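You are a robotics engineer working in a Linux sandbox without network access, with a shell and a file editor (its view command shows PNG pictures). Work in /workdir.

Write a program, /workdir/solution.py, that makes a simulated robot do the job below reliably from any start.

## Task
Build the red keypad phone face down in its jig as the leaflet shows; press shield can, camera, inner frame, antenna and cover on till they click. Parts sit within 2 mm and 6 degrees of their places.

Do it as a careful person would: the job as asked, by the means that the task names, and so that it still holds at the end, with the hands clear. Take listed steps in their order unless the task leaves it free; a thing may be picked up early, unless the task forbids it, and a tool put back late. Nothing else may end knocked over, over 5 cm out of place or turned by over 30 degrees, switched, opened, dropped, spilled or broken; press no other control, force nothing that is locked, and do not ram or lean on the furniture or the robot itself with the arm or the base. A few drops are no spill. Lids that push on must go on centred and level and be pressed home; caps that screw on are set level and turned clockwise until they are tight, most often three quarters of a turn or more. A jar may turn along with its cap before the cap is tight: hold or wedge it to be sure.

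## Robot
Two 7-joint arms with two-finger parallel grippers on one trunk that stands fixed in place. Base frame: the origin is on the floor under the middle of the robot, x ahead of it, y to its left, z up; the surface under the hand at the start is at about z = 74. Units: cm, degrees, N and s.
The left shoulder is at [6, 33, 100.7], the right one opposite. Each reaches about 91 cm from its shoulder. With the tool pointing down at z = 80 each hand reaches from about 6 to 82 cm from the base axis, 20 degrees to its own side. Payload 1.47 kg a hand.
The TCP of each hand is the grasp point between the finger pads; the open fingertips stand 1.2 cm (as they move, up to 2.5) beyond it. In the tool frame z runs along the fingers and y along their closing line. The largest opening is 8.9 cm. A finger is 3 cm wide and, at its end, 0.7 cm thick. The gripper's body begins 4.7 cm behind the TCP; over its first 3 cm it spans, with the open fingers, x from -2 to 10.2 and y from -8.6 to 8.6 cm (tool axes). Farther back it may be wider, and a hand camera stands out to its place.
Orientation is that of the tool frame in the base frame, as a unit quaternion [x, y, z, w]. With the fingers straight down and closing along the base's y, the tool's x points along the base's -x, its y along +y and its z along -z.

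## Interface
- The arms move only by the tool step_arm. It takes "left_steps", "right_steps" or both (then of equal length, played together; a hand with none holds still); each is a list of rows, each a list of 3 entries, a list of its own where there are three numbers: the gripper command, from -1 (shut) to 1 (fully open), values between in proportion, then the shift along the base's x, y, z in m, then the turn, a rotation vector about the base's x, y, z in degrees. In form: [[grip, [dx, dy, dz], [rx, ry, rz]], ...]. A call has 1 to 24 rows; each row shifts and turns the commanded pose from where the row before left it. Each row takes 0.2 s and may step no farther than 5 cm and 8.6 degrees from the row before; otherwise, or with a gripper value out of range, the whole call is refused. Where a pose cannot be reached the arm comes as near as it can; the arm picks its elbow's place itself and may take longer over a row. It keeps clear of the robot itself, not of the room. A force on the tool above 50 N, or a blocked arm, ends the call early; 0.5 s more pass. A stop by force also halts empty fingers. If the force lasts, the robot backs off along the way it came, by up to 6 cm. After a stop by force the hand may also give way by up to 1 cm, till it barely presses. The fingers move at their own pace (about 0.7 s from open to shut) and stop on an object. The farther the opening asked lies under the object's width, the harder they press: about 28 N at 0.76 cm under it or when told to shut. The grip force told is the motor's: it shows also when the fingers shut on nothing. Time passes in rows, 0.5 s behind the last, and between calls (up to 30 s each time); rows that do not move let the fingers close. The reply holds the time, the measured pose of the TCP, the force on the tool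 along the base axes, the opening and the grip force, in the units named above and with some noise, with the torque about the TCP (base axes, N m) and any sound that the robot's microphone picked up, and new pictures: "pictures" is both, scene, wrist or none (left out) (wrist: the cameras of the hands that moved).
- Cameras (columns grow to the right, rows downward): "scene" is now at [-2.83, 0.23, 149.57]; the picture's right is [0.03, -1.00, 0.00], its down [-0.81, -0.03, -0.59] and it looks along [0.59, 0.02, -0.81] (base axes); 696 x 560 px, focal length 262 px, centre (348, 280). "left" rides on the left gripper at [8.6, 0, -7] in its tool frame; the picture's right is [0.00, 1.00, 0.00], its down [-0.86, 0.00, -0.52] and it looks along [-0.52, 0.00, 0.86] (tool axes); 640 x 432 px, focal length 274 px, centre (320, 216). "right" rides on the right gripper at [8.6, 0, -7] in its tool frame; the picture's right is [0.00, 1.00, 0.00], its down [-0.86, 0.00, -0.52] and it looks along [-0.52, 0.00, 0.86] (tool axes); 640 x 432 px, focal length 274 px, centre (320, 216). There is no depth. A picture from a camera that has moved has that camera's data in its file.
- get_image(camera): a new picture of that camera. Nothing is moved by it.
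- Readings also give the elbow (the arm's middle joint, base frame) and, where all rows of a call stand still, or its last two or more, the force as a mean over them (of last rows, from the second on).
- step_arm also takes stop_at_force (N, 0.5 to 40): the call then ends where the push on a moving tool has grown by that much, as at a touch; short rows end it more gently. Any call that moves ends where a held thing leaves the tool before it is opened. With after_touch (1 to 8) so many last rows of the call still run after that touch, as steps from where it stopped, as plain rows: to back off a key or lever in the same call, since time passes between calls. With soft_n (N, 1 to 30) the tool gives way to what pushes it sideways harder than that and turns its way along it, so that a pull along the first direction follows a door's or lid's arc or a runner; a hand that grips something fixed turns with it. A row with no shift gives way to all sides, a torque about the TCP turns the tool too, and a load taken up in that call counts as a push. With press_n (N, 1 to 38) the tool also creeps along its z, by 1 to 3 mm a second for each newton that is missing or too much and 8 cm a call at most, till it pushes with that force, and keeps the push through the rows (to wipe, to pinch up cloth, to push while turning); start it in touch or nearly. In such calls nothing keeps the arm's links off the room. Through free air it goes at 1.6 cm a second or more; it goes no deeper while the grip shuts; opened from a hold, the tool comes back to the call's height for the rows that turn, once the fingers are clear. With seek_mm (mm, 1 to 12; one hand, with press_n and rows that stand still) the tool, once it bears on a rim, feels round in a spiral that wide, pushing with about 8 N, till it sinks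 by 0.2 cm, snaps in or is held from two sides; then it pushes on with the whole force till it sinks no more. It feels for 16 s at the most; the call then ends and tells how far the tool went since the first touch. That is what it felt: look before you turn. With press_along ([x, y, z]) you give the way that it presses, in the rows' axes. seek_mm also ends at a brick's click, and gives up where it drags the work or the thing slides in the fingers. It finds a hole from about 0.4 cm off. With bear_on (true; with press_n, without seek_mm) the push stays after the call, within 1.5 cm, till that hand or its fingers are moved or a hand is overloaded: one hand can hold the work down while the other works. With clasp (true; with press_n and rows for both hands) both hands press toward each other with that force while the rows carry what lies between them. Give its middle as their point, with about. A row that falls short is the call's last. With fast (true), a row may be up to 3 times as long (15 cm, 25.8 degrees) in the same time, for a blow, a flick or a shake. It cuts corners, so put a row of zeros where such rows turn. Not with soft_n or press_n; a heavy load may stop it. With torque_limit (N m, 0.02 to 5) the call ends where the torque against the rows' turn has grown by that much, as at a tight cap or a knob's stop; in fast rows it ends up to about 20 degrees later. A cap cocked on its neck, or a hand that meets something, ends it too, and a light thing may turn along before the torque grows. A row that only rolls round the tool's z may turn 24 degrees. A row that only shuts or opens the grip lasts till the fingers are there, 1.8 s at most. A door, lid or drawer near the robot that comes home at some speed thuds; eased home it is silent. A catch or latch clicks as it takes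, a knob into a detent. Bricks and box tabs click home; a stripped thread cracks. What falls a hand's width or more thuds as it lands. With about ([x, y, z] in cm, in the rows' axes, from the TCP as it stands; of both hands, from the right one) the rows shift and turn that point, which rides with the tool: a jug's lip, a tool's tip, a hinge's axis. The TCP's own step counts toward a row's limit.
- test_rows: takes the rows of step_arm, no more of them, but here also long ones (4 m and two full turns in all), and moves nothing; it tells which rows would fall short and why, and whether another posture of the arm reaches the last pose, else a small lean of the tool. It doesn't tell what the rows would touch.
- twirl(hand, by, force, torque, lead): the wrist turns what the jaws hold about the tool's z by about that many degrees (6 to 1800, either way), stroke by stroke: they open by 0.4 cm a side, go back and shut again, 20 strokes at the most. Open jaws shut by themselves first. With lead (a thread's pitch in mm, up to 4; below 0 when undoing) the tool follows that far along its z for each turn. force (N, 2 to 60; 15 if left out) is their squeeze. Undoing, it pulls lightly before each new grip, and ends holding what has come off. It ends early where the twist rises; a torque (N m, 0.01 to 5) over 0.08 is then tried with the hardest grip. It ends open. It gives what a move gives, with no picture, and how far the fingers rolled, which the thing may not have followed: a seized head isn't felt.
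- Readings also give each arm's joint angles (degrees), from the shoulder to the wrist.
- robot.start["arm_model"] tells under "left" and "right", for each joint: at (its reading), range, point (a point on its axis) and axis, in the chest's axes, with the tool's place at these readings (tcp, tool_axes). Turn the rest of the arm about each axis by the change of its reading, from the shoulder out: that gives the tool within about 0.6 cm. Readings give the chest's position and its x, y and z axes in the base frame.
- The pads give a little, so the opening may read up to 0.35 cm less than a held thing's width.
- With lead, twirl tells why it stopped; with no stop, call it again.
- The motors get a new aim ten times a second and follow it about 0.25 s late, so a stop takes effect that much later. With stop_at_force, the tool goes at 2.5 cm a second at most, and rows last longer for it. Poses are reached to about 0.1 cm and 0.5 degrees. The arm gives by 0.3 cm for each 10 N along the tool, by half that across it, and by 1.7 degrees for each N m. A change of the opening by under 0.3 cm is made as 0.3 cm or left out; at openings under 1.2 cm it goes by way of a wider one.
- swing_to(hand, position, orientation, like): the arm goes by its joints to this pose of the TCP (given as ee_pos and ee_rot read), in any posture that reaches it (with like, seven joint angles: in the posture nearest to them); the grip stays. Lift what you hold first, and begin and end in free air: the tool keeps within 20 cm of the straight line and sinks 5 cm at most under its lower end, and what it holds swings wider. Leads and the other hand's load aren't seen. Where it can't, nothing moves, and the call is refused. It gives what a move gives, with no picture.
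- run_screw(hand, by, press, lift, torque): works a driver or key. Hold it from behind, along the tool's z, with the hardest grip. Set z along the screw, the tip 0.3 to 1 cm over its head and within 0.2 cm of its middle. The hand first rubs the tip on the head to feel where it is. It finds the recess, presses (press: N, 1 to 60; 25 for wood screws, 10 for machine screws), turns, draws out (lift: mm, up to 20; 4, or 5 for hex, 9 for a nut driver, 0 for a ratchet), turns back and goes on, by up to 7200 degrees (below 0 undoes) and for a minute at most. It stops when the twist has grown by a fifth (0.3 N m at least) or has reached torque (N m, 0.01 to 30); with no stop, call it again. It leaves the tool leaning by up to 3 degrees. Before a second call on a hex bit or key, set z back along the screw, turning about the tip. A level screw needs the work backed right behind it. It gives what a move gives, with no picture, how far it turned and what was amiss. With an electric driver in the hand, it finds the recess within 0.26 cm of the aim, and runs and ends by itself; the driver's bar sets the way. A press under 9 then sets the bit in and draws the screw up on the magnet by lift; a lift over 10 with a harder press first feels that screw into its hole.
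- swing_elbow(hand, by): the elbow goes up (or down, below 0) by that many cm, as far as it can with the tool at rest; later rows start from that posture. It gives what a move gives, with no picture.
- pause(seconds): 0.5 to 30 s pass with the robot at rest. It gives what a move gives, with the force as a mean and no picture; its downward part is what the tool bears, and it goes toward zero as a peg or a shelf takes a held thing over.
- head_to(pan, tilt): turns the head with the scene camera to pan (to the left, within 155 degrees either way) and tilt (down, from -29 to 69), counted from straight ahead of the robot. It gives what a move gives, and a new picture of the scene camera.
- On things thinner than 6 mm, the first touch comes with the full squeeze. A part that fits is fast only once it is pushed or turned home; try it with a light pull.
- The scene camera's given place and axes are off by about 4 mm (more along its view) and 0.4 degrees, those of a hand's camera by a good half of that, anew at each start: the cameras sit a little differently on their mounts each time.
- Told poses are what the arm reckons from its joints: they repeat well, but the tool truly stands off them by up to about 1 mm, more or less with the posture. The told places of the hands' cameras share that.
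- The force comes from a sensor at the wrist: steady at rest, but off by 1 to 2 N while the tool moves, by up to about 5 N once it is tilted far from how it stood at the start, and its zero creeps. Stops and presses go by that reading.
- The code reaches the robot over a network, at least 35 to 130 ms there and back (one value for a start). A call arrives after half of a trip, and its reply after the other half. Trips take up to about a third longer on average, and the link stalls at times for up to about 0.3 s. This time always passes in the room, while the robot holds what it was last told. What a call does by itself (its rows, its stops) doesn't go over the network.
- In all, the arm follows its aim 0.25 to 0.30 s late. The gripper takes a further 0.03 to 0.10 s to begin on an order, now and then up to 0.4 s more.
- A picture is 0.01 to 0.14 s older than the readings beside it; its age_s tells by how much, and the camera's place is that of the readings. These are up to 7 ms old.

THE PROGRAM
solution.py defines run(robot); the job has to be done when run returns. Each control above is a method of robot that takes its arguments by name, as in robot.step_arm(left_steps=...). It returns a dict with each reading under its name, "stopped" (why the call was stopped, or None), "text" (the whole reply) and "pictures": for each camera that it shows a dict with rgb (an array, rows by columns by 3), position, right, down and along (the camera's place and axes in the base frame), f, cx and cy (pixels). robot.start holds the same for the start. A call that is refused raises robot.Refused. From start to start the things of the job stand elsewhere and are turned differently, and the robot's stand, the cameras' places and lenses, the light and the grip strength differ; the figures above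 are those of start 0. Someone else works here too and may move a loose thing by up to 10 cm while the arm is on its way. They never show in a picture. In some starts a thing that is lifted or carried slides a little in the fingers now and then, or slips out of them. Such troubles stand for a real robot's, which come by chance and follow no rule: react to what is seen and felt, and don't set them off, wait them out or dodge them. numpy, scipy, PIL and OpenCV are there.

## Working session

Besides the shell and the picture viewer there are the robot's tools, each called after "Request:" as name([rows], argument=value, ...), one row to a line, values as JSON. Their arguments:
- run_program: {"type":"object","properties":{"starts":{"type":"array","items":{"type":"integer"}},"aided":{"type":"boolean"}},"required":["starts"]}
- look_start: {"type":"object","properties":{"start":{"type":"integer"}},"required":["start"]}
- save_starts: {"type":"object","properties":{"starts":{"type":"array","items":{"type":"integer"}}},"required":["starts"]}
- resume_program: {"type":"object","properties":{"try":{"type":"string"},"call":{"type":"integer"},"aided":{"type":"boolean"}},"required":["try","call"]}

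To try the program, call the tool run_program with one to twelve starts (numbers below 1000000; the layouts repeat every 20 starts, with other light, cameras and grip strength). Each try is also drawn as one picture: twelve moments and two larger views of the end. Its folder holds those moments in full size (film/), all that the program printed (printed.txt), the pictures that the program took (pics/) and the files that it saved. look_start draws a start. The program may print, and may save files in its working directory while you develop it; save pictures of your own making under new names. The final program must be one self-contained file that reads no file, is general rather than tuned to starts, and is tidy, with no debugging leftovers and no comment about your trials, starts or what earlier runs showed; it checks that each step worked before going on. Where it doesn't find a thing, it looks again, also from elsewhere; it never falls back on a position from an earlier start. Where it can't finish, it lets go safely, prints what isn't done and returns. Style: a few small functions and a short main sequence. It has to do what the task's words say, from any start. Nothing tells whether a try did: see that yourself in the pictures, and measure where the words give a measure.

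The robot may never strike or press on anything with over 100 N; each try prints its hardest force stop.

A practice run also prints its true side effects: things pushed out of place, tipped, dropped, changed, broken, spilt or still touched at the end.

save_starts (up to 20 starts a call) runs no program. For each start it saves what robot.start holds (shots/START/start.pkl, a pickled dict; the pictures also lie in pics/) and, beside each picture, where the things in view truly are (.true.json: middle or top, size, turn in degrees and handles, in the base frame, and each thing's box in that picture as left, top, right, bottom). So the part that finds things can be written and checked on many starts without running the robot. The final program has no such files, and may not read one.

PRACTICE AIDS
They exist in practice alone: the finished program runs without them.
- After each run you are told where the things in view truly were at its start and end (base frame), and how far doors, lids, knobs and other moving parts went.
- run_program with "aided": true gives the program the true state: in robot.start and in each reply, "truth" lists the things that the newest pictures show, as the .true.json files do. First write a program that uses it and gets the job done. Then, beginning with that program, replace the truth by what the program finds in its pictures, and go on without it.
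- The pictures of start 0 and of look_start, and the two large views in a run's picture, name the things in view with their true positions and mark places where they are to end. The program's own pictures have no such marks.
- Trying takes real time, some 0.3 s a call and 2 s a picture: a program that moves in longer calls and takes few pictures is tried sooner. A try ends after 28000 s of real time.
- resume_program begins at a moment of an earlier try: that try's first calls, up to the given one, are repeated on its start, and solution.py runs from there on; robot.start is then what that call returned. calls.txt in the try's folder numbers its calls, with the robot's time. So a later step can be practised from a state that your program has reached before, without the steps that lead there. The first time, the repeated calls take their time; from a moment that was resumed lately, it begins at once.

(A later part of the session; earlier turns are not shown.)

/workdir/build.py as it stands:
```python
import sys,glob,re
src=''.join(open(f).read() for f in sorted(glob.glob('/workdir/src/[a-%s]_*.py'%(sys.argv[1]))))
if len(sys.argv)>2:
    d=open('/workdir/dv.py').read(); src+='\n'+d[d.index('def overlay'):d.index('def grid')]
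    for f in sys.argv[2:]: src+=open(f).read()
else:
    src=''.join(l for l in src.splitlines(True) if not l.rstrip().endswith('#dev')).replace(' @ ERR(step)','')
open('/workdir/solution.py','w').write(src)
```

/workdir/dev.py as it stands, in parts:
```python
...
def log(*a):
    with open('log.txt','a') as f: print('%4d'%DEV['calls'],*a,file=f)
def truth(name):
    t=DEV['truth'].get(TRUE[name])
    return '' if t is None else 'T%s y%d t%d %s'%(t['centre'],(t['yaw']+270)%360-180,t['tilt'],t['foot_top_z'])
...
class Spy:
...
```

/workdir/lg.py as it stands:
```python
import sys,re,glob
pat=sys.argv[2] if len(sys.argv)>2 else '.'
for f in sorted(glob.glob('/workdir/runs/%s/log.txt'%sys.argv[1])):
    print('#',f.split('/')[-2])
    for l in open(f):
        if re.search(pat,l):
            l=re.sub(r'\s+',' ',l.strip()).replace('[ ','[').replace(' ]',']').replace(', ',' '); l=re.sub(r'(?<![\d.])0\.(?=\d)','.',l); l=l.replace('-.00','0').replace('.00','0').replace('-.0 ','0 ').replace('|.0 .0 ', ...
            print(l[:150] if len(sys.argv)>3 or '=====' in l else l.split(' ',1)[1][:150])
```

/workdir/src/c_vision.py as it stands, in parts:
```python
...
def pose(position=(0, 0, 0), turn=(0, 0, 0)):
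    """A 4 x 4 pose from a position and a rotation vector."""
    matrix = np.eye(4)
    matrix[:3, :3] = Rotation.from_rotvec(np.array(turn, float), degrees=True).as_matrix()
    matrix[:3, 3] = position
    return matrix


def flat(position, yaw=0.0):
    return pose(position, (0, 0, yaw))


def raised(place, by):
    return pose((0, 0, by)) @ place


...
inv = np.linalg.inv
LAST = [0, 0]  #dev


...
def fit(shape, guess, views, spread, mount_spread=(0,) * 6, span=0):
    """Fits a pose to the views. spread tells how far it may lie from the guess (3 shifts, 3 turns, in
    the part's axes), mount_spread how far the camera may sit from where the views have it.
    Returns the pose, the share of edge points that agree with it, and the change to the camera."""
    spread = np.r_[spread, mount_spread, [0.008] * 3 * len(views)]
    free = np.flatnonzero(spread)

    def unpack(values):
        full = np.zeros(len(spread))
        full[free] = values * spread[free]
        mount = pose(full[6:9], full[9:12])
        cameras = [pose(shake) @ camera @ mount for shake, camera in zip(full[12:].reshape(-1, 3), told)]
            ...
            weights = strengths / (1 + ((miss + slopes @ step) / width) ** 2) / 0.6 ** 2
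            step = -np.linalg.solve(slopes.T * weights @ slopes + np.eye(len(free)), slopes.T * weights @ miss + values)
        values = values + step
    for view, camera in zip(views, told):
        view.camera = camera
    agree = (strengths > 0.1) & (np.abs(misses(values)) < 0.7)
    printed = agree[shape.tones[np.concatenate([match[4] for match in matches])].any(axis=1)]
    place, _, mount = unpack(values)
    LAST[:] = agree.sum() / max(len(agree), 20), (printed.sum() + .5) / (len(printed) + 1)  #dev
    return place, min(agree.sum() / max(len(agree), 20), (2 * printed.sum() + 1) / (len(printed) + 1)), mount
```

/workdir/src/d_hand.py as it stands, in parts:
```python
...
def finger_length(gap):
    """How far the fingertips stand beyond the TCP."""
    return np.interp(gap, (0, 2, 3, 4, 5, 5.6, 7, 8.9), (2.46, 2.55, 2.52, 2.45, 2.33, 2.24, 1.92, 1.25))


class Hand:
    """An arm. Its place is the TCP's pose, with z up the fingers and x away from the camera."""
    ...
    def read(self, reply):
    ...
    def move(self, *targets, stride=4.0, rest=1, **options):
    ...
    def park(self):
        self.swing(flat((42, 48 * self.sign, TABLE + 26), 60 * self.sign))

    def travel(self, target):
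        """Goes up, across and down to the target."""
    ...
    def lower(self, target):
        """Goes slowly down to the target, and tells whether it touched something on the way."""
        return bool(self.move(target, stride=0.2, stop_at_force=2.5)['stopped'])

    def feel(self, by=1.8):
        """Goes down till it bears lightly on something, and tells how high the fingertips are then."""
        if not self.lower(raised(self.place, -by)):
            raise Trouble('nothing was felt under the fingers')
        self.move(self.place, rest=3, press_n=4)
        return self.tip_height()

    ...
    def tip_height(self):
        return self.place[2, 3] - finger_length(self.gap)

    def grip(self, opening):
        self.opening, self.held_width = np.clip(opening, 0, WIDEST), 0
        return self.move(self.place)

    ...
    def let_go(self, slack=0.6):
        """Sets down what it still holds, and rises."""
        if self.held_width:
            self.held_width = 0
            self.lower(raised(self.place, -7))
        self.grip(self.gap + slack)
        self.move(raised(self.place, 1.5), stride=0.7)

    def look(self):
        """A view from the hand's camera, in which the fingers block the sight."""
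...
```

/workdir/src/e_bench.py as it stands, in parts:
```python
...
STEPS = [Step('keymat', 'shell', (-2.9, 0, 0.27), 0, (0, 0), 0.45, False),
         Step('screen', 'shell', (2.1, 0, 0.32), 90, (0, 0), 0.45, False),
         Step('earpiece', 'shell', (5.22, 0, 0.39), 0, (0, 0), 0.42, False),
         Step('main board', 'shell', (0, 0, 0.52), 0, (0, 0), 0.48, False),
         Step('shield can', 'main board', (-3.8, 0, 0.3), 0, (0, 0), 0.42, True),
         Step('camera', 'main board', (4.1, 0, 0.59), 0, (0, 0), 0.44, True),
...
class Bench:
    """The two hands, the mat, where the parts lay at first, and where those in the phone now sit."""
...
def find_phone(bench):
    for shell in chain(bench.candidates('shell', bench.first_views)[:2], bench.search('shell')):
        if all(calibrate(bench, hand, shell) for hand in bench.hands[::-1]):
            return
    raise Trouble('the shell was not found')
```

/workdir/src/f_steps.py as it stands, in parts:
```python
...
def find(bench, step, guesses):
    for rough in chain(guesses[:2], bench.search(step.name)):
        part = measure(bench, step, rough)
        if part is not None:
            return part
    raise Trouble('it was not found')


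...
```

```bash
cd /workdir && for s in 2 3 5; do awk '/===== inner/,0' runs/036_start$s/log.txt | head -16 | cut -c1-150; grep "cal right" runs/036_start$s/log.txt | tail -1; done; ls runs/036_start2/o07* runs/036_start3/o08[5-9]* runs/036_start5/o11[2-6]* | head -30
```

```text
 669 ===== inner frame 1739
 673 found right [49.46 4.00 75.05|0.0 -0.0 0.1] t0 0.99 T[49.5, 4.0, 75.0] y0 t0 [74.6, 75.4]
 689 gap 5.07 5.10
 691 DROP 6/10 hand [ 0.04 -0.06]
 691 TROUBLE dropped
 701 found right [53.06 -10.94 75.75|15.4 0.2 -1.5] t15 0.93 T[53.1, -10.9, 75.7] y-2 t15 [74.6, 76.8]
 704   reach [6.05 -0.18 -0.65|-15.4 -0.4 -0.1] 1.82
 707   reach [0.00 -0.18 -0.65|-15.4 -0.4 -0.1] 1.26
 710   reach [-3.02 -0.18 -0.65|-15.4 -0.4 -0.1] 0.76
 713   reach [3.03 -0.18 -0.65|-15.4 -0.4 -0.1] 0.69
 716   reach [-6.05 -0.18 -0.65|-15.4 -0.4 -0.1] 0.94
 716 TROUBLE the fingers could not reach it
 726 found right [53.09 -10.88 75.74|15.6 0.0 -0.7] t15 0.92 T[53.1, -10.8, 75.7] y-1 t15 [74.6, 76.7]
 729   reach [6.05 -0.18 -0.66|-15.6 -0.1 -0.0] 1.77
 732   reach [0.00 -0.18 -0.66|-15.6 -0.1 -0.0] 1.22
 735   reach [3.03 -0.18 -0.66|-15.6 -0.1 -0.0] 0.69
  29 cal right [48.96 -6.03 75.38|0.0 0.0 0.0] 0.88 [-0.02 0.06 -0.28|-0.3 0.2 0.2]
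 839 ===== inner frame 2184
 843 found left [48.11 14.56 75.05|-0.1 0.0 -11.7] t0 0.97 T[48.1, 14.5, 75.0] y-12 t0 [74.6, 75.4]
 855 gap 5.07 5.10
 857 DROP 3/8 hand [0.03 0.09]
 857 TROUBLE dropped
 867 found left [48.47 9.28 75.55|-11.8 -0.0 -0.1] t11 0.91 T[48.4, 9.2, 75.5] y0 t12 [74.6, 76.4]
 870   reach [6.05 0.11 -0.51|11.8 0.0 -0.0] 1.70
 873   reach [3.02 0.11 -0.51|11.8 0.0 -0.0] 0.62
 876   reach [-0.00 0.11 -0.51|11.8 0.0 -0.0] 1.24
 879   reach [-3.03 0.11 -0.51|11.8 0.0 -0.0] 0.51
 882   reach [-6.05 0.11 -0.51|11.8 0.0 -0.0] 0.51
 882 TROUBLE the fingers could not reach it
 892 found left [48.48 9.30 75.56|-11.8 -0.0 -0.1] t11 0.89 T[48.5, 9.2, 75.5] y0 t12 [74.6, 76.4]
 895   reach [6.05 0.11 -0.51|11.8 0.0 -0.0] 1.73
 898   reach [3.02 0.11 -0.51|11.8 0.0 -0.0] 0.39
 901   reach [-0.00 0.11 -0.51|11.8 0.0 -0.0] 1.26
  29 cal right [43.91 4.19 75.37|0.0 0.0 0.2] 0.78 [0.03 0.16 -0.41|-0.3 0.5 -0.1]
1110 ===== inner frame 2711
1114 found right [59.55 3.99 75.03|0.1 -0.1 0.0] t0 0.93 T[59.5, 4.0, 75.0] y0 t0 [74.6, 75.4]
1125 gap 5.08 5.10
1127 DROP 6/10 hand [-0.04  0.05]
1127 TROUBLE dropped
1137 found right [63.09 -10.69 75.81|18.8 -0.1 0.3] t18 0.83 T[63.0, -10.6, 75.8] y0 t18 [74.6, 76.9]
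1140   reach [6.05 -0.26 -0.78|-18.8 0.2 0.0] 1.86
1143   reach [-0.00 -0.26 -0.78|-18.8 0.2 0.0] 1.29
1146   reach [3.02 -0.26 -0.78|-18.8 0.2 0.0] 0.73
1149   reach [-3.03 -0.26 -0.78|-18.8 0.2 0.0] 0.88
1152   reach [-6.05 -0.26 -0.78|-18.8 0.2 0.0] 0.88
1152 TROUBLE the fingers could not reach it
1162 found right [63.13 -10.65 75.81|18.8 -0.1 -0.1] t18 0.83 T[63.1, -10.6, 75.8] y0 t18 [74.6, 76.9]
1165   reach [6.05 -0.27 -0.78|-18.8 0.1 0.0] 1.90
1168   reach [3.02 -0.27 -0.78|-18.8 0.1 0.0] 0.74
1171   reach [-0.00 -0.27 -0.78|-18.8 0.1 0.0] 1.30
  29 cal right [59.06 -6.04 75.32|0.0 0.0 -0.1] 0.83 [0.27 0.06 -0.16|-0.4 0.2 0.3]
runs/036_start2/o0701_found_inner_frame.jpg
runs/036_start2/o0726_found_inner_frame.jpg
runs/036_start2/o0751_found_inner_frame.jpg
runs/036_start2/o0776_found_inner_frame.jpg
runs/036_start3/o0867_found_inner_frame.jpg
runs/036_start3/o0892_found_inner_frame.jpg
runs/036_start5/o1137_found_inner_frame.jpg
runs/036_start5/o1162_found_inner_frame.jpg
```

```bash
cd /workdir && ls runs/036_start2/pics | grep -E "^(69|70)" | head; ls runs/036_start3/pics | grep -E "^86"; python - <<'E'
import cv2,glob,numpy as np
fs=sorted(glob.glob('/workdir/runs/036_start2/pics/70[01]_*.png')+glob.glob('/workdir/runs/036_start2/pics/69[6-9]_*.png'))[-2:]+sorted(glob.glob('/workdir/runs/036_start3/pics/86[2-7]_*.png'))[-2:]
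print(fs)
ims=[cv2.imread(f) for f in fs]
cv2.imwrite('/workdir/v/a.png',np.vstack([np.hstack(ims[:2]),np.hstack(ims[2:])]))
E
```

```text
698_right.json
698_right.png
700_right.json
700_right.png
861_right.json
861_right.png
863_right.json
863_right.png
867_left.json
867_left.png
869_left.json
869_left.png
['/workdir/runs/036_start2/pics/698_right.png', '/workdir/runs/036_start2/pics/700_right.png', '/workdir/runs/036_start3/pics/863_right.png', '/workdir/runs/036_start3/pics/867_left.png']
```

View /workdir/v/a.png

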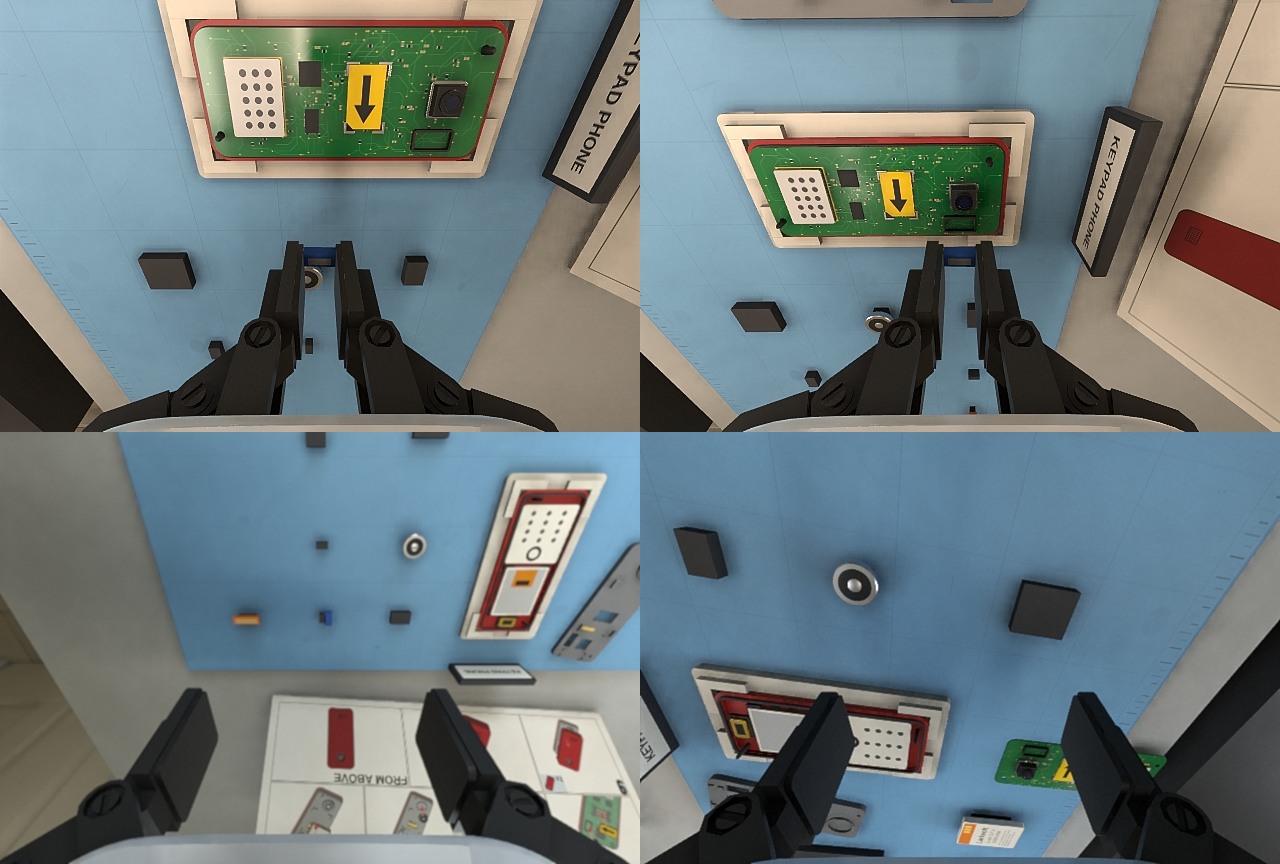

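```bash
cd /workdir && python - <<'E'
import cv2,glob,numpy as np
fs=['runs/036_start2/o0701_found_inner_frame.jpg','runs/036_start3/o0867_found_inner_frame.jpg']
ims=[cv2.imread(f) for f in fs]; ims=[cv2.resize(i,(1300,int(i.shape[0]*1300/i.shape[1]))) for i in ims]
cv2.imwrite('/workdir/v/a.png',np.vstack(ims))
E
grep -n "" runs/036_start2/calls.txt | sed -n '698,704p' | cut -c1-150
```

```text
698:698 1025.5 s step_arm
699:699 1026.3 s step_arm
700:700 1027.9 s step_arm
701:701 1028.8 s step_arm
702:702 1031.0 s step_arm
703:703 1032.7 s step_arm
704:704 1033.9 s step_arm
```

View /workdir/v/a.png

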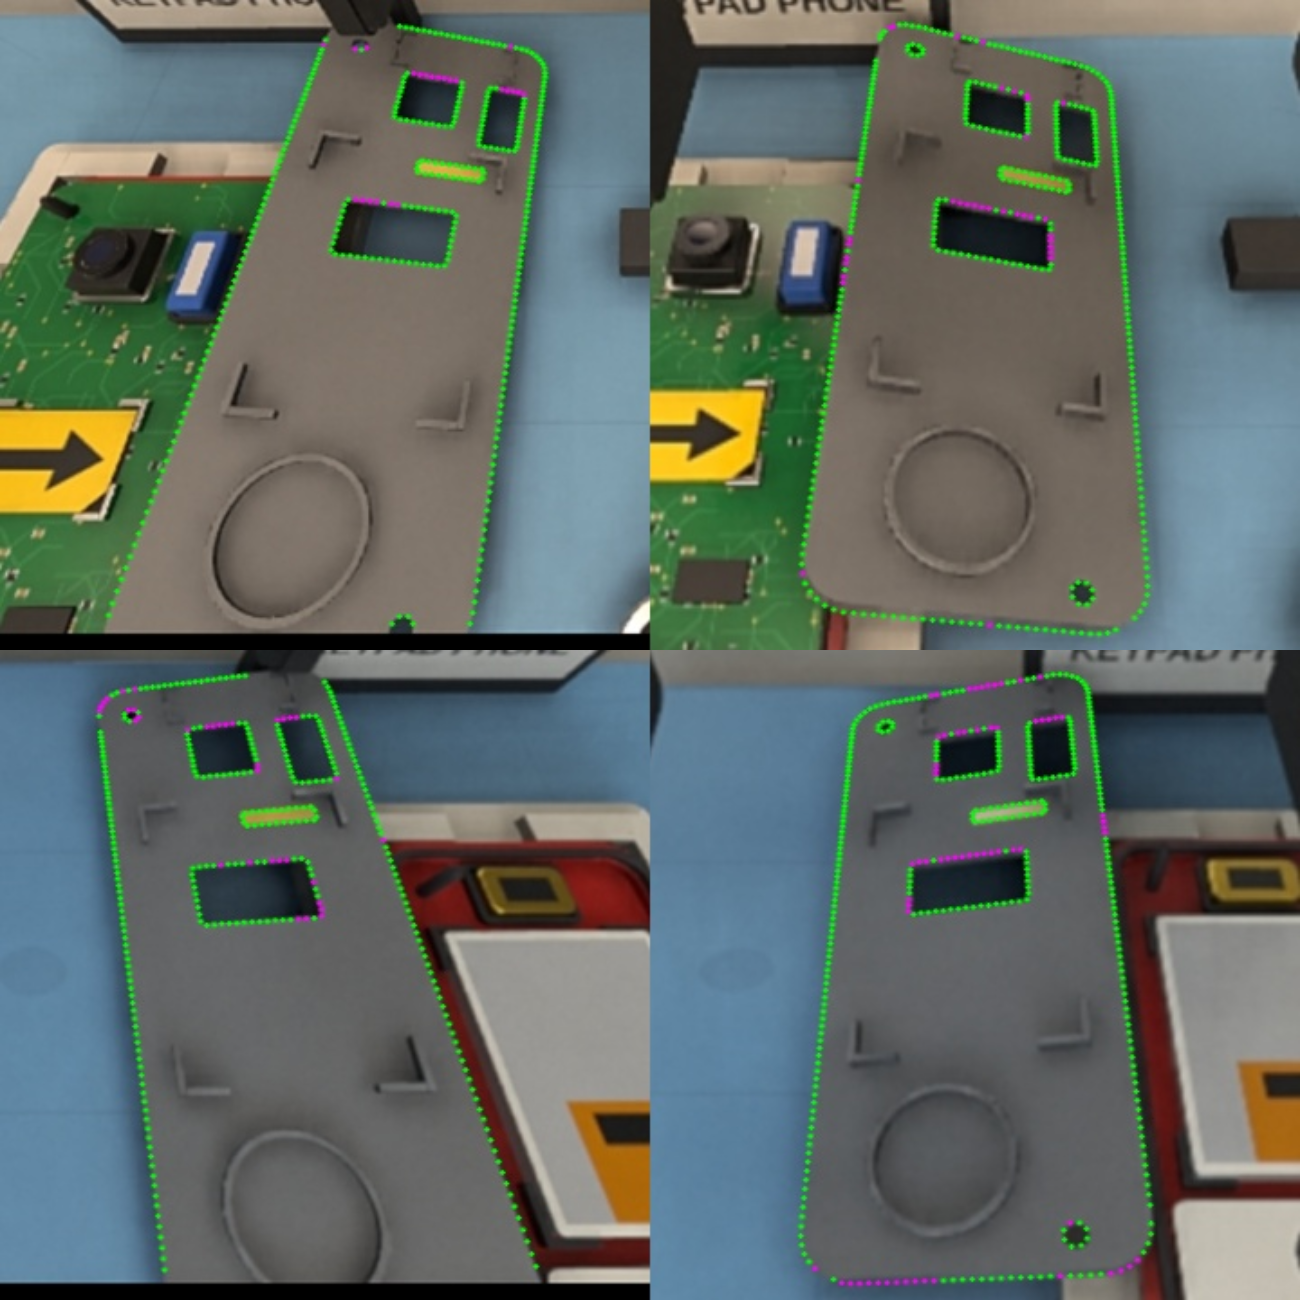

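```bash
cd /workdir && python - <<'E'
p='src/c_vision.py'; s=open(p).read()
s=s.replace("""    LAST[:] = agree.sum() / max(len(agree), 20), (printed.sum() + .5) / (len(printed) + 1)  #dev
    return place, min(agree.sum() / max(len(agree), 20), (2 * printed.sum() + 1) / (len(printed) + 1)), mount
""","""    return place, min(agree.sum() / max(len(agree), 20), (printed.sum() + 10) / (len(printed) + 10)), mount
""").replace("LAST = [0, 0]  #dev\n","").replace("Returns the pose, the share of edge points that agree with it, and the change to the camera.","Returns the pose, the share of edge points (or of the print's) that agree, and the change to the camera.")
open(p,'w').write(s)
E
cat > expE.py <<'E'

def run(robot):
    robot=Spy(robot); hands=(Hand(robot,'left'),Hand(robot,'right'))
    for hand in hands: hand.park()
    bench=Bench(robot,hands); find_phone(bench)
    S={s.name:s for s in STEPS}; bench.seats['main board']=flat((0,0,.52)); step=S['inner frame']
    part=find(bench,step,[bench.first_places[step.name]]); hand=bench.active
    hand.opening=0; hand.travel(part@flat((-4.4,.4,finger_length(0)+1))); log('ring top %.2f'%(hand.feel()-part[2,3])); hand.move(raised(hand.place,1.5))
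    for turn in (90,0,45):
        width=2.3
        grasp=min((part@flat((-4.4,.4,finger_length(width)),turn+f) for f in (0,180)),key=hand.strain)
        hand.opening=width+.7; hand.travel(raised(grasp,1.5)); hand.move(raised(grasp,.8)); hand.lower(raised(grasp,-.5)); log('tip %.2f'%(hand.tip_height()-part[2,3]))
        s=''
        for o in (.39,.08,-.23,-.8):
            r=hand.grip(width+o); s+=' %.2f/%.2f/%.0f/%.0f'%(hand.gap,hand.tip_height()-part[2,3],r[hand.side+'_force'][2],r[hand.side+'_finger_force'])
        log(turn,s)
        hand.move(raised(hand.place,3),stride=.8); p=hand.place; hand.move(pose((-6,0,0))@p,p); v=hand.look(); log('lifted',hand.gap,truth(step.name))
        hand.held_width=.1; hand.let_go(); part=find(bench,step,[part])
E
python build.py g dev.py expE.py
```

```text
(no output)
```

Request:
run_program(starts=[2], aided=true)

```text
start 2: the program ran to its end; ended at 187 s after 106 calls; force stops 0; side effects: none; picture: runs/039_start2/film.png
truly, at the start (base frame, cm): gold earpiece middle [47.0, -24.5, 75.5], turned -90.0 degrees; small screen middle [36.0, 12.5, 75.5], turned -90.0 degrees; white keymat middle [38.0, -16.5, 75.5], turned -90.0 degrees; green main board middle [49.5, 12.5, 75.5], turned -90.0 degrees; blue vibration motor middle [54.0, -24.5, 75.6], turned -90.0 degrees; yellow sim card middle [39.5, -25.0, 75.3], turned -90.0 degrees; round loudspeaker middle [47.0, -16.5, 75.5], turned -90.0 degrees; white battery pack middle [36.0, 4.0, 75.5], turned -90.0 degrees; shield can middle [54.0, -16.5, 75.2], turned -90.0 degrees; square camera middle [33.7, -8.9, 75.0], turned -37.0 degrees; grey inner frame middle [49.5, 4.0, 75.0], turned -90.0 degrees; orange antenna middle [54.0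, -32.0, 75.5], turned -90.0 degrees; red battery cover middle [46.4, 26.0, 75.4], turned 180.0 degrees; red face shell middle [49.0, -6.0, 75.9], turned -90.0 degrees; blue job board middle [45.0, -6.0, 75.9], turned -90.0 degrees; keypad phone leaflet middle [73.6, 4.4, 87.3], turned -88.0 degrees
truly, at the end (base frame, cm): small screen middle [36.0, 12.5, 75.5], turned -90.0 degrees; white keymat middle [38.0, -16.5, 75.5], turned -90.0 degrees; green main board middle [49.5, 12.5, 75.5], turned -90.0 degrees; yellow sim card middle [39.5, -25.0, 75.3], turned -90.0 degrees; round loudspeaker middle [47.0, -16.5, 75.5], turned -90.0 degrees; white battery pack middle [36.0, 4.0, 75.5], turned -90.0 degrees; shield can middle [54.0, -16.5, 75.2], turned -90.0 degrees; square camera middle [33.7, -8.9, 75.0], turned -37.0 degrees; grey inner frame middle [49.5, 4.1, 75.0], turned -90.0 degrees; orange antenna middle [54.0, -32.0, 75.5], turned -90.0 degrees; red battery cover middle [46.4, 26.0, 75.4], turned 180.0 degrees; red face shell middle [49.0, -6.0, 75.9], turned -90.0 degrees; blue job board middle [45.0, -6.0, 75.9], turned -90.0 degrees; keypad phone leaflet middle [73.6, 4.4, 87.3], turned -88.0 degrees; white usb lead middle [53.7, 55.3, 74.2]; white wide usb plug middle [51.6, 64.8, 74.4], turned 0.0 degrees
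```

```bash
cd /workdir && python lg.py '039*' . 1 | tail -15
```

```text
45 cal left [49.03 -5.95 75.41|.1] .89 [.13 -.09 -.08|-.1 -.1 -.0]
51 found right [49.44 3.97 75.04|.2 -.1 .1] t0 .98 T[49.5 4.0 75.0] y0 t0 [74.6 75.4]
54 ring top .23
58 tip .28
62 90 2.69/.29/0/0 2.41/.29/0/0 2.07/.28/0/0 1.48/.31/0/0
65 lifted 1.48 T[49.5 4.0 75.0] y0 t0 [74.6 75.4]
72 found right [49.43 3.99 75.05|.0 -.1 .1] t0 .99 T[49.5 4.0 75.0] y0 t0 [74.6 75.4]
75 tip .02
79 0 2.69/.03/0/1 2.41/.04/0/1 2.13/.19/4/0 1.43/.23/4/0
82 lifted 1.48 T[49.5 4.0 75.0] y0 t0 [74.6 75.4]
89 found right [49.45 40 75.04|.1 0 .0] t0 .99 T[49.5 4.0 75.0] y0 t0 [74.6 75.4]
92 tip 0
96 45 2.63/0/0/0 2.35/.13/3/0 2.07/.21/4/1 1.48/.23/6/0
99 lifted 1.51 T[49.5 4.1 75.0] y0 t0 [74.6 75.4]
106 found right [49.43 4.02 75.05|.0 -.1 -.2] t0 .98 T[49.5 4.1 75.0] y0 t0 [74.6 75.4]
```

```bash
cd /workdir && awk '/===== loud/,/===== batt/' runs/036_start1/log.txt | cut -c1-140 | awk 'NR<14 || !/reach/' | head -50;  awk '/===== shield/,/===== cam/' runs/036_start6/log.txt | cut -c1-140 | head -40; awk '/===== camera/,/===== sim/' runs/036_start4/log.txt | cut -c1-170 | head -16
```

```text
 945 ===== loudspeaker 2386
 949 found right [52.12 -11.46 75.59|0.0 0.0 0.0] t0 0.87 T[52.0, -11.5, 75.5] y0 t0 [75.3, 75.7]
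 960 gap 2.0 1.92
 962 DROP 4/8 hand [-4.41  0.45]
 962 TROUBLE dropped
 972 found right [52.10 -11.46 74.75|0.0 0.0 0.0] t0 0.20 T[53.9, -5.1, 75.3] y-18 t38 [74.4, 76.3]
 976 found right [53.96 -5.21 75.46|39.4 0.5 0.1] t39 0.78 T[53.9, -5.1, 75.3] y-18 t38 [74.4, 76.3]
 979   reach [-0.00 -1.11 0.11|-31.1 30.5 86.3] 0.24
 982   reach [-0.00 -0.56 0.05|-31.1 30.5 86.3] -0.04
 985   reach [0.00 -0.00 -0.01|-31.1 30.5 86.3] 0.05
 988   reach [0.60 -1.14 -0.13|-25.7 38.7 108.9] 0.76
 991   reach [-0.60 -1.15 -0.14|-35.1 22.3 63.3] 0.51
 994   reach [0.00 0.55 -0.06|-31.1 30.5 86.3] 0.58
1076 found right [54.00 -5.32 75.36|30.9 0.4 0.0] t30 0.83 T[53.9, -5.2, 75.3] y-15 t30 [74.5, 76.0]
1176 found right [53.99 -5.38 75.36|29.6 -0.0 -0.0] t29 0.82 T[53.9, -5.3, 75.2] y-13 t28 [74.5, 76.0]
1183 gap 1.96 1.92
1193 found right [40.08 -0.73 74.93|0.0 0.0 0.0] t0 0.94 T[40.0, -0.7, 74.8] y-11 t0 [74.6, 75.0]
1195    TOUCHED [0.10 0.04 0.03|0.2 0.1 0.1]
1206 gap 1.96 1.92
1211 held [-0.00 0.06 0.00|0.1 0.1 -0.0] 0.94
1211   base [0.05 0.03 0.00|0.0 0.0 -0.2] 0.77
1220 down 0.15 [0.01 0.1 ]
1227   base [-0.02 -0.01 0.00|0.0 0.0 0.2] 0.76
1227 LOOK [0.04 0.00 0.05|0.2 0.9 -0.1] 0.94 T[49.7, -0.6, 76.6] y-11 t0 [76.4, 76.9]
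1230 FEEL 0.02
1231 OK loudspeaker
1231 ===== battery 3018
 576 ===== shield can 1391
 582 found right [49.08 -11.50 75.39|0.0 0.0 0.8] t0 0.88 T[49.0, -11.5, 75.2] y1 t0 [75.1, 75.4]
 584    TOUCHED [0.01 0.02 0.41|-0.1 0.1 0.2]
 586 TROUBLE something is in the way of the fingers
 596 found right [49.08 -11.50 75.36|0.0 0.0 0.7] t0 0.88 T[49.0, -11.5, 75.2] y1 t0 [75.1, 75.4]
 598    TOUCHED [-0.04 -0.02 0.46|0.2 -0.1 0.5]
 601 TROUBLE something is in the way of the fingers
 611 found right [49.11 -11.52 75.34|0.0 0.0 0.9] t0 0.87 T[49.0, -11.5, 75.2] y1 t0 [75.1, 75.4]
 614   reach [0.60 0.00 0.00|0.0 0.0 0.0] -0.50
 618 gap 3.0 3.00
 628 found right [30.04 -0.99 74.85|0.0 0.0 -0.5] t0 0.89 T[30.0, -1.0, 74.7] y-1 t0 [74.6, 74.9]
 637    STOPPED stopped in row 2 (right hand): the held thing left the tool; the commanded pose is now the measured one
 643 gap 3.0 3.00
 645 DROP 3/10 hand [ 0.78 -5.01]
 645 TROUBLE dropped
 655 found right [38.29 -3.79 76.12|24.0 -0.5 3.8] t24 0.78 T[38.2, -3.7, 76.0] y4 t23 [75.3, 76.8]
 658   reach [-0.00 -1.51 -0.02|-17.8 19.8 88.3] 0.13
 661   reach [-0.00 -0.76 -0.02|-17.8 19.8 88.3] 0.06
 664   reach [-1.21 -0.25 -0.55|-24.0 1.4 0.3] 0.35
 667   reach [-0.00 -0.01 -0.02|-17.8 19.8 88.3] -0.09
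 670   reach [-0.61 -0.25 -0.56|-24.0 1.4 0.3] 0.33
 673   reach [-0.00 0.74 -0.02|-17.8 19.8 88.3] -0.38
 677 gap 2.2 2.20
 687 found right [30.11 -0.80 74.86|0.0 0.0 -0.2] t0 0.92 T[30.1, -0.8, 74.7] y0 t0 [74.6, 74.9]
 700 gap 3.0 3.00
 705 held [-0.06 -0.02 -0.01|0.2 0.4 -0.2] 0.90
 705   base [-0.08 -0.02 0.00|0.0 0.0 0.4] 0.76
 715 down 0.18 [0.09 0.01]
 727   base [-0.01 0.03 0.00|0.0 0.0 -0.5] 0.81
 727 LOOK [0.02 0.01 0.16|0.1 0.8 1.3] 0.85 T[40.2, -1.0, 76.2] y1 t1 [76.0, 76.4]
 730 FEEL 0.11
 731 press 10 76.25
 732    heard ['heard: snap']
 732 press 20 76.11
 733 after -0.00
 734 OK shield can
 734 ===== camera 1832
 486 ===== camera 1223
 490    lies [(1503, 0, 0), (1442, 0, 0), (1437, 0, 0), (1409, 178, 50), (1376, 178, 40), (1376, 178, 59)]
 490 block [26.39 -8.85 75.17|0.0 0.0 50.0] tilt 0 0.93 T[26.4, -8.9, 75.0] y48 t0 [74.6, 75.5]
 490 found left [26.38 -8.84 75.13|0.0 0.0 48.4] t0 0.70 T[26.4, -8.9, 75.0] y48 t0 [74.6, 75.5]
 501 gap 1.15 1.19
 503 DROP 9/15 hand [6.32 2.42]
 503 TROUBLE dropped
 513    lies [(1343, 90, -130), (1336, 90, -120), (1260, 117, 50), (1251, 90, -140), (1247, 117, 59), (1241, 117, 40)]
 513 block [49.98 14.79 75.19|97.5 45.5 -97.5] tilt 89 0.95 T[50.2, 14.8, 75.2] y51 t90 [74.6, 75.8]
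 523 gap 0.0 0.85
 523 TROUBLE the fingers missed it
 533    lies [(1342, 90, -130), (1322, 90, -120), (1254, 117, 50), (1247, 90, -140), (1243, 117, 59), (1238, 117, 40)]
 533 block [49.91 14.83 75.19|97.5 45.5 -97.5] tilt 89 0.94 T[50.1, 14.9, 75.2] y50 t90 [74.6, 75.8]
 543 gap 0.0 0.85
 543 TROUBLE the fingers missed it
 553    lies [(1341, 90, -130), (1316, 90, -120), (1285, 117, 50), (1258, 117, 40), (1258, 117, 59), (1248, 90, 70)]
```

```bash
cd /workdir && grep -B3 -A1 "MOVED" runs/0[12]*/log.txt | grep -E "=====|MOVED" | cut -c1-150 | head -20; for f in runs/029*/log.txt; do awk '/=====/{n=$3" "$4} /found/&&n{print n, $0; n=""}' $f | grep -E "^(inner|cover|camera)" | awk -v f=$f '{printf "%s %s %s | ", $1,$6,$7} END{print f}'; done
```

```text
runs/014_start38/log.txt- 295 ===== camera 832
runs/014_start38/log.txt: 299    MOVED [39.78 -15.73 75.57|0.0 0.0 -10.0] [41.45 -19.35 75.57|0.0 0.0 80.0]
runs/014_start38/log.txt: 303    MOVED [41.45 -19.35 75.57|0.0 0.0 -10.0] [39.33 -15.79 75.57|0.0 0.0 80.0]
runs/016_start49/log.txt: 299    MOVED [52.09 -33.86 75.57|0.0 0.0 80.0] [45.07 -31.36 75.57|0.0 0.0 80.0]
runs/016_start49/log.txt: 782    MOVED [44.98 -12.09 75.48|0.0 0.0 0.0] [45.02 -9.92 75.48|0.0 0.0 0.0]
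runs/016_start58/log.txt: 449    MOVED [43.98 -5.55 75.60|0.0 0.0 20.0] [48.87 -2.59 75.60|0.0 0.0 0.0]
runs/016_start58/log.txt: 471    MOVED [44.08 -5.57 75.60|0.0 0.0 20.0] [48.83 -2.46 75.60|0.0 0.0 0.0]
runs/029_start75/log.txt- 388 ===== inner frame 1212
runs/029_start75/log.txt: 392    MOVED [59.20 3.87 75.47|0.0 0.0 0.0] [63.75 1.34 75.47|0.0 0.0 0.0]
camera [56.35 -26.61 | inner [54.48 9.00 | cover [60.83 28.97 | runs/029_start61/log.txt
camera [33.70 -8.82 | inner [49.51 4.10 | cover [46.45 26.03 | runs/029_start62/log.txt
runs/029_start63/log.txt
camera [26.43 -8.86 | inner [51.80 36.68 | cover [33.23 38.17 | runs/029_start64/log.txt
runs/029_start66/log.txt
camera [31.02 4.44 | runs/029_start67/log.txt
runs/029_start68/log.txt
camera [30.25 -26.40 | inner [44.43 3.96 | cover [35.06 21.24 | runs/029_start70/log.txt
camera [31.31 -28.04 | inner [44.40 4.07 | cover [39.07 24.95 | runs/029_start72/log.txt
camera [35.83 -1.02 | inner [49.48 9.04 | cover [46.81 28.83 | runs/029_start73/log.txt
camera [68.85 -17.16 | inner [59.27 3.89 | cover [57.17 23.65 | runs/029_start75/log.txt
camera [50.99 -23.58 | inner [53.19 29.87 | cover [33.25 25.79 | runs/029_start79/log.txt
```

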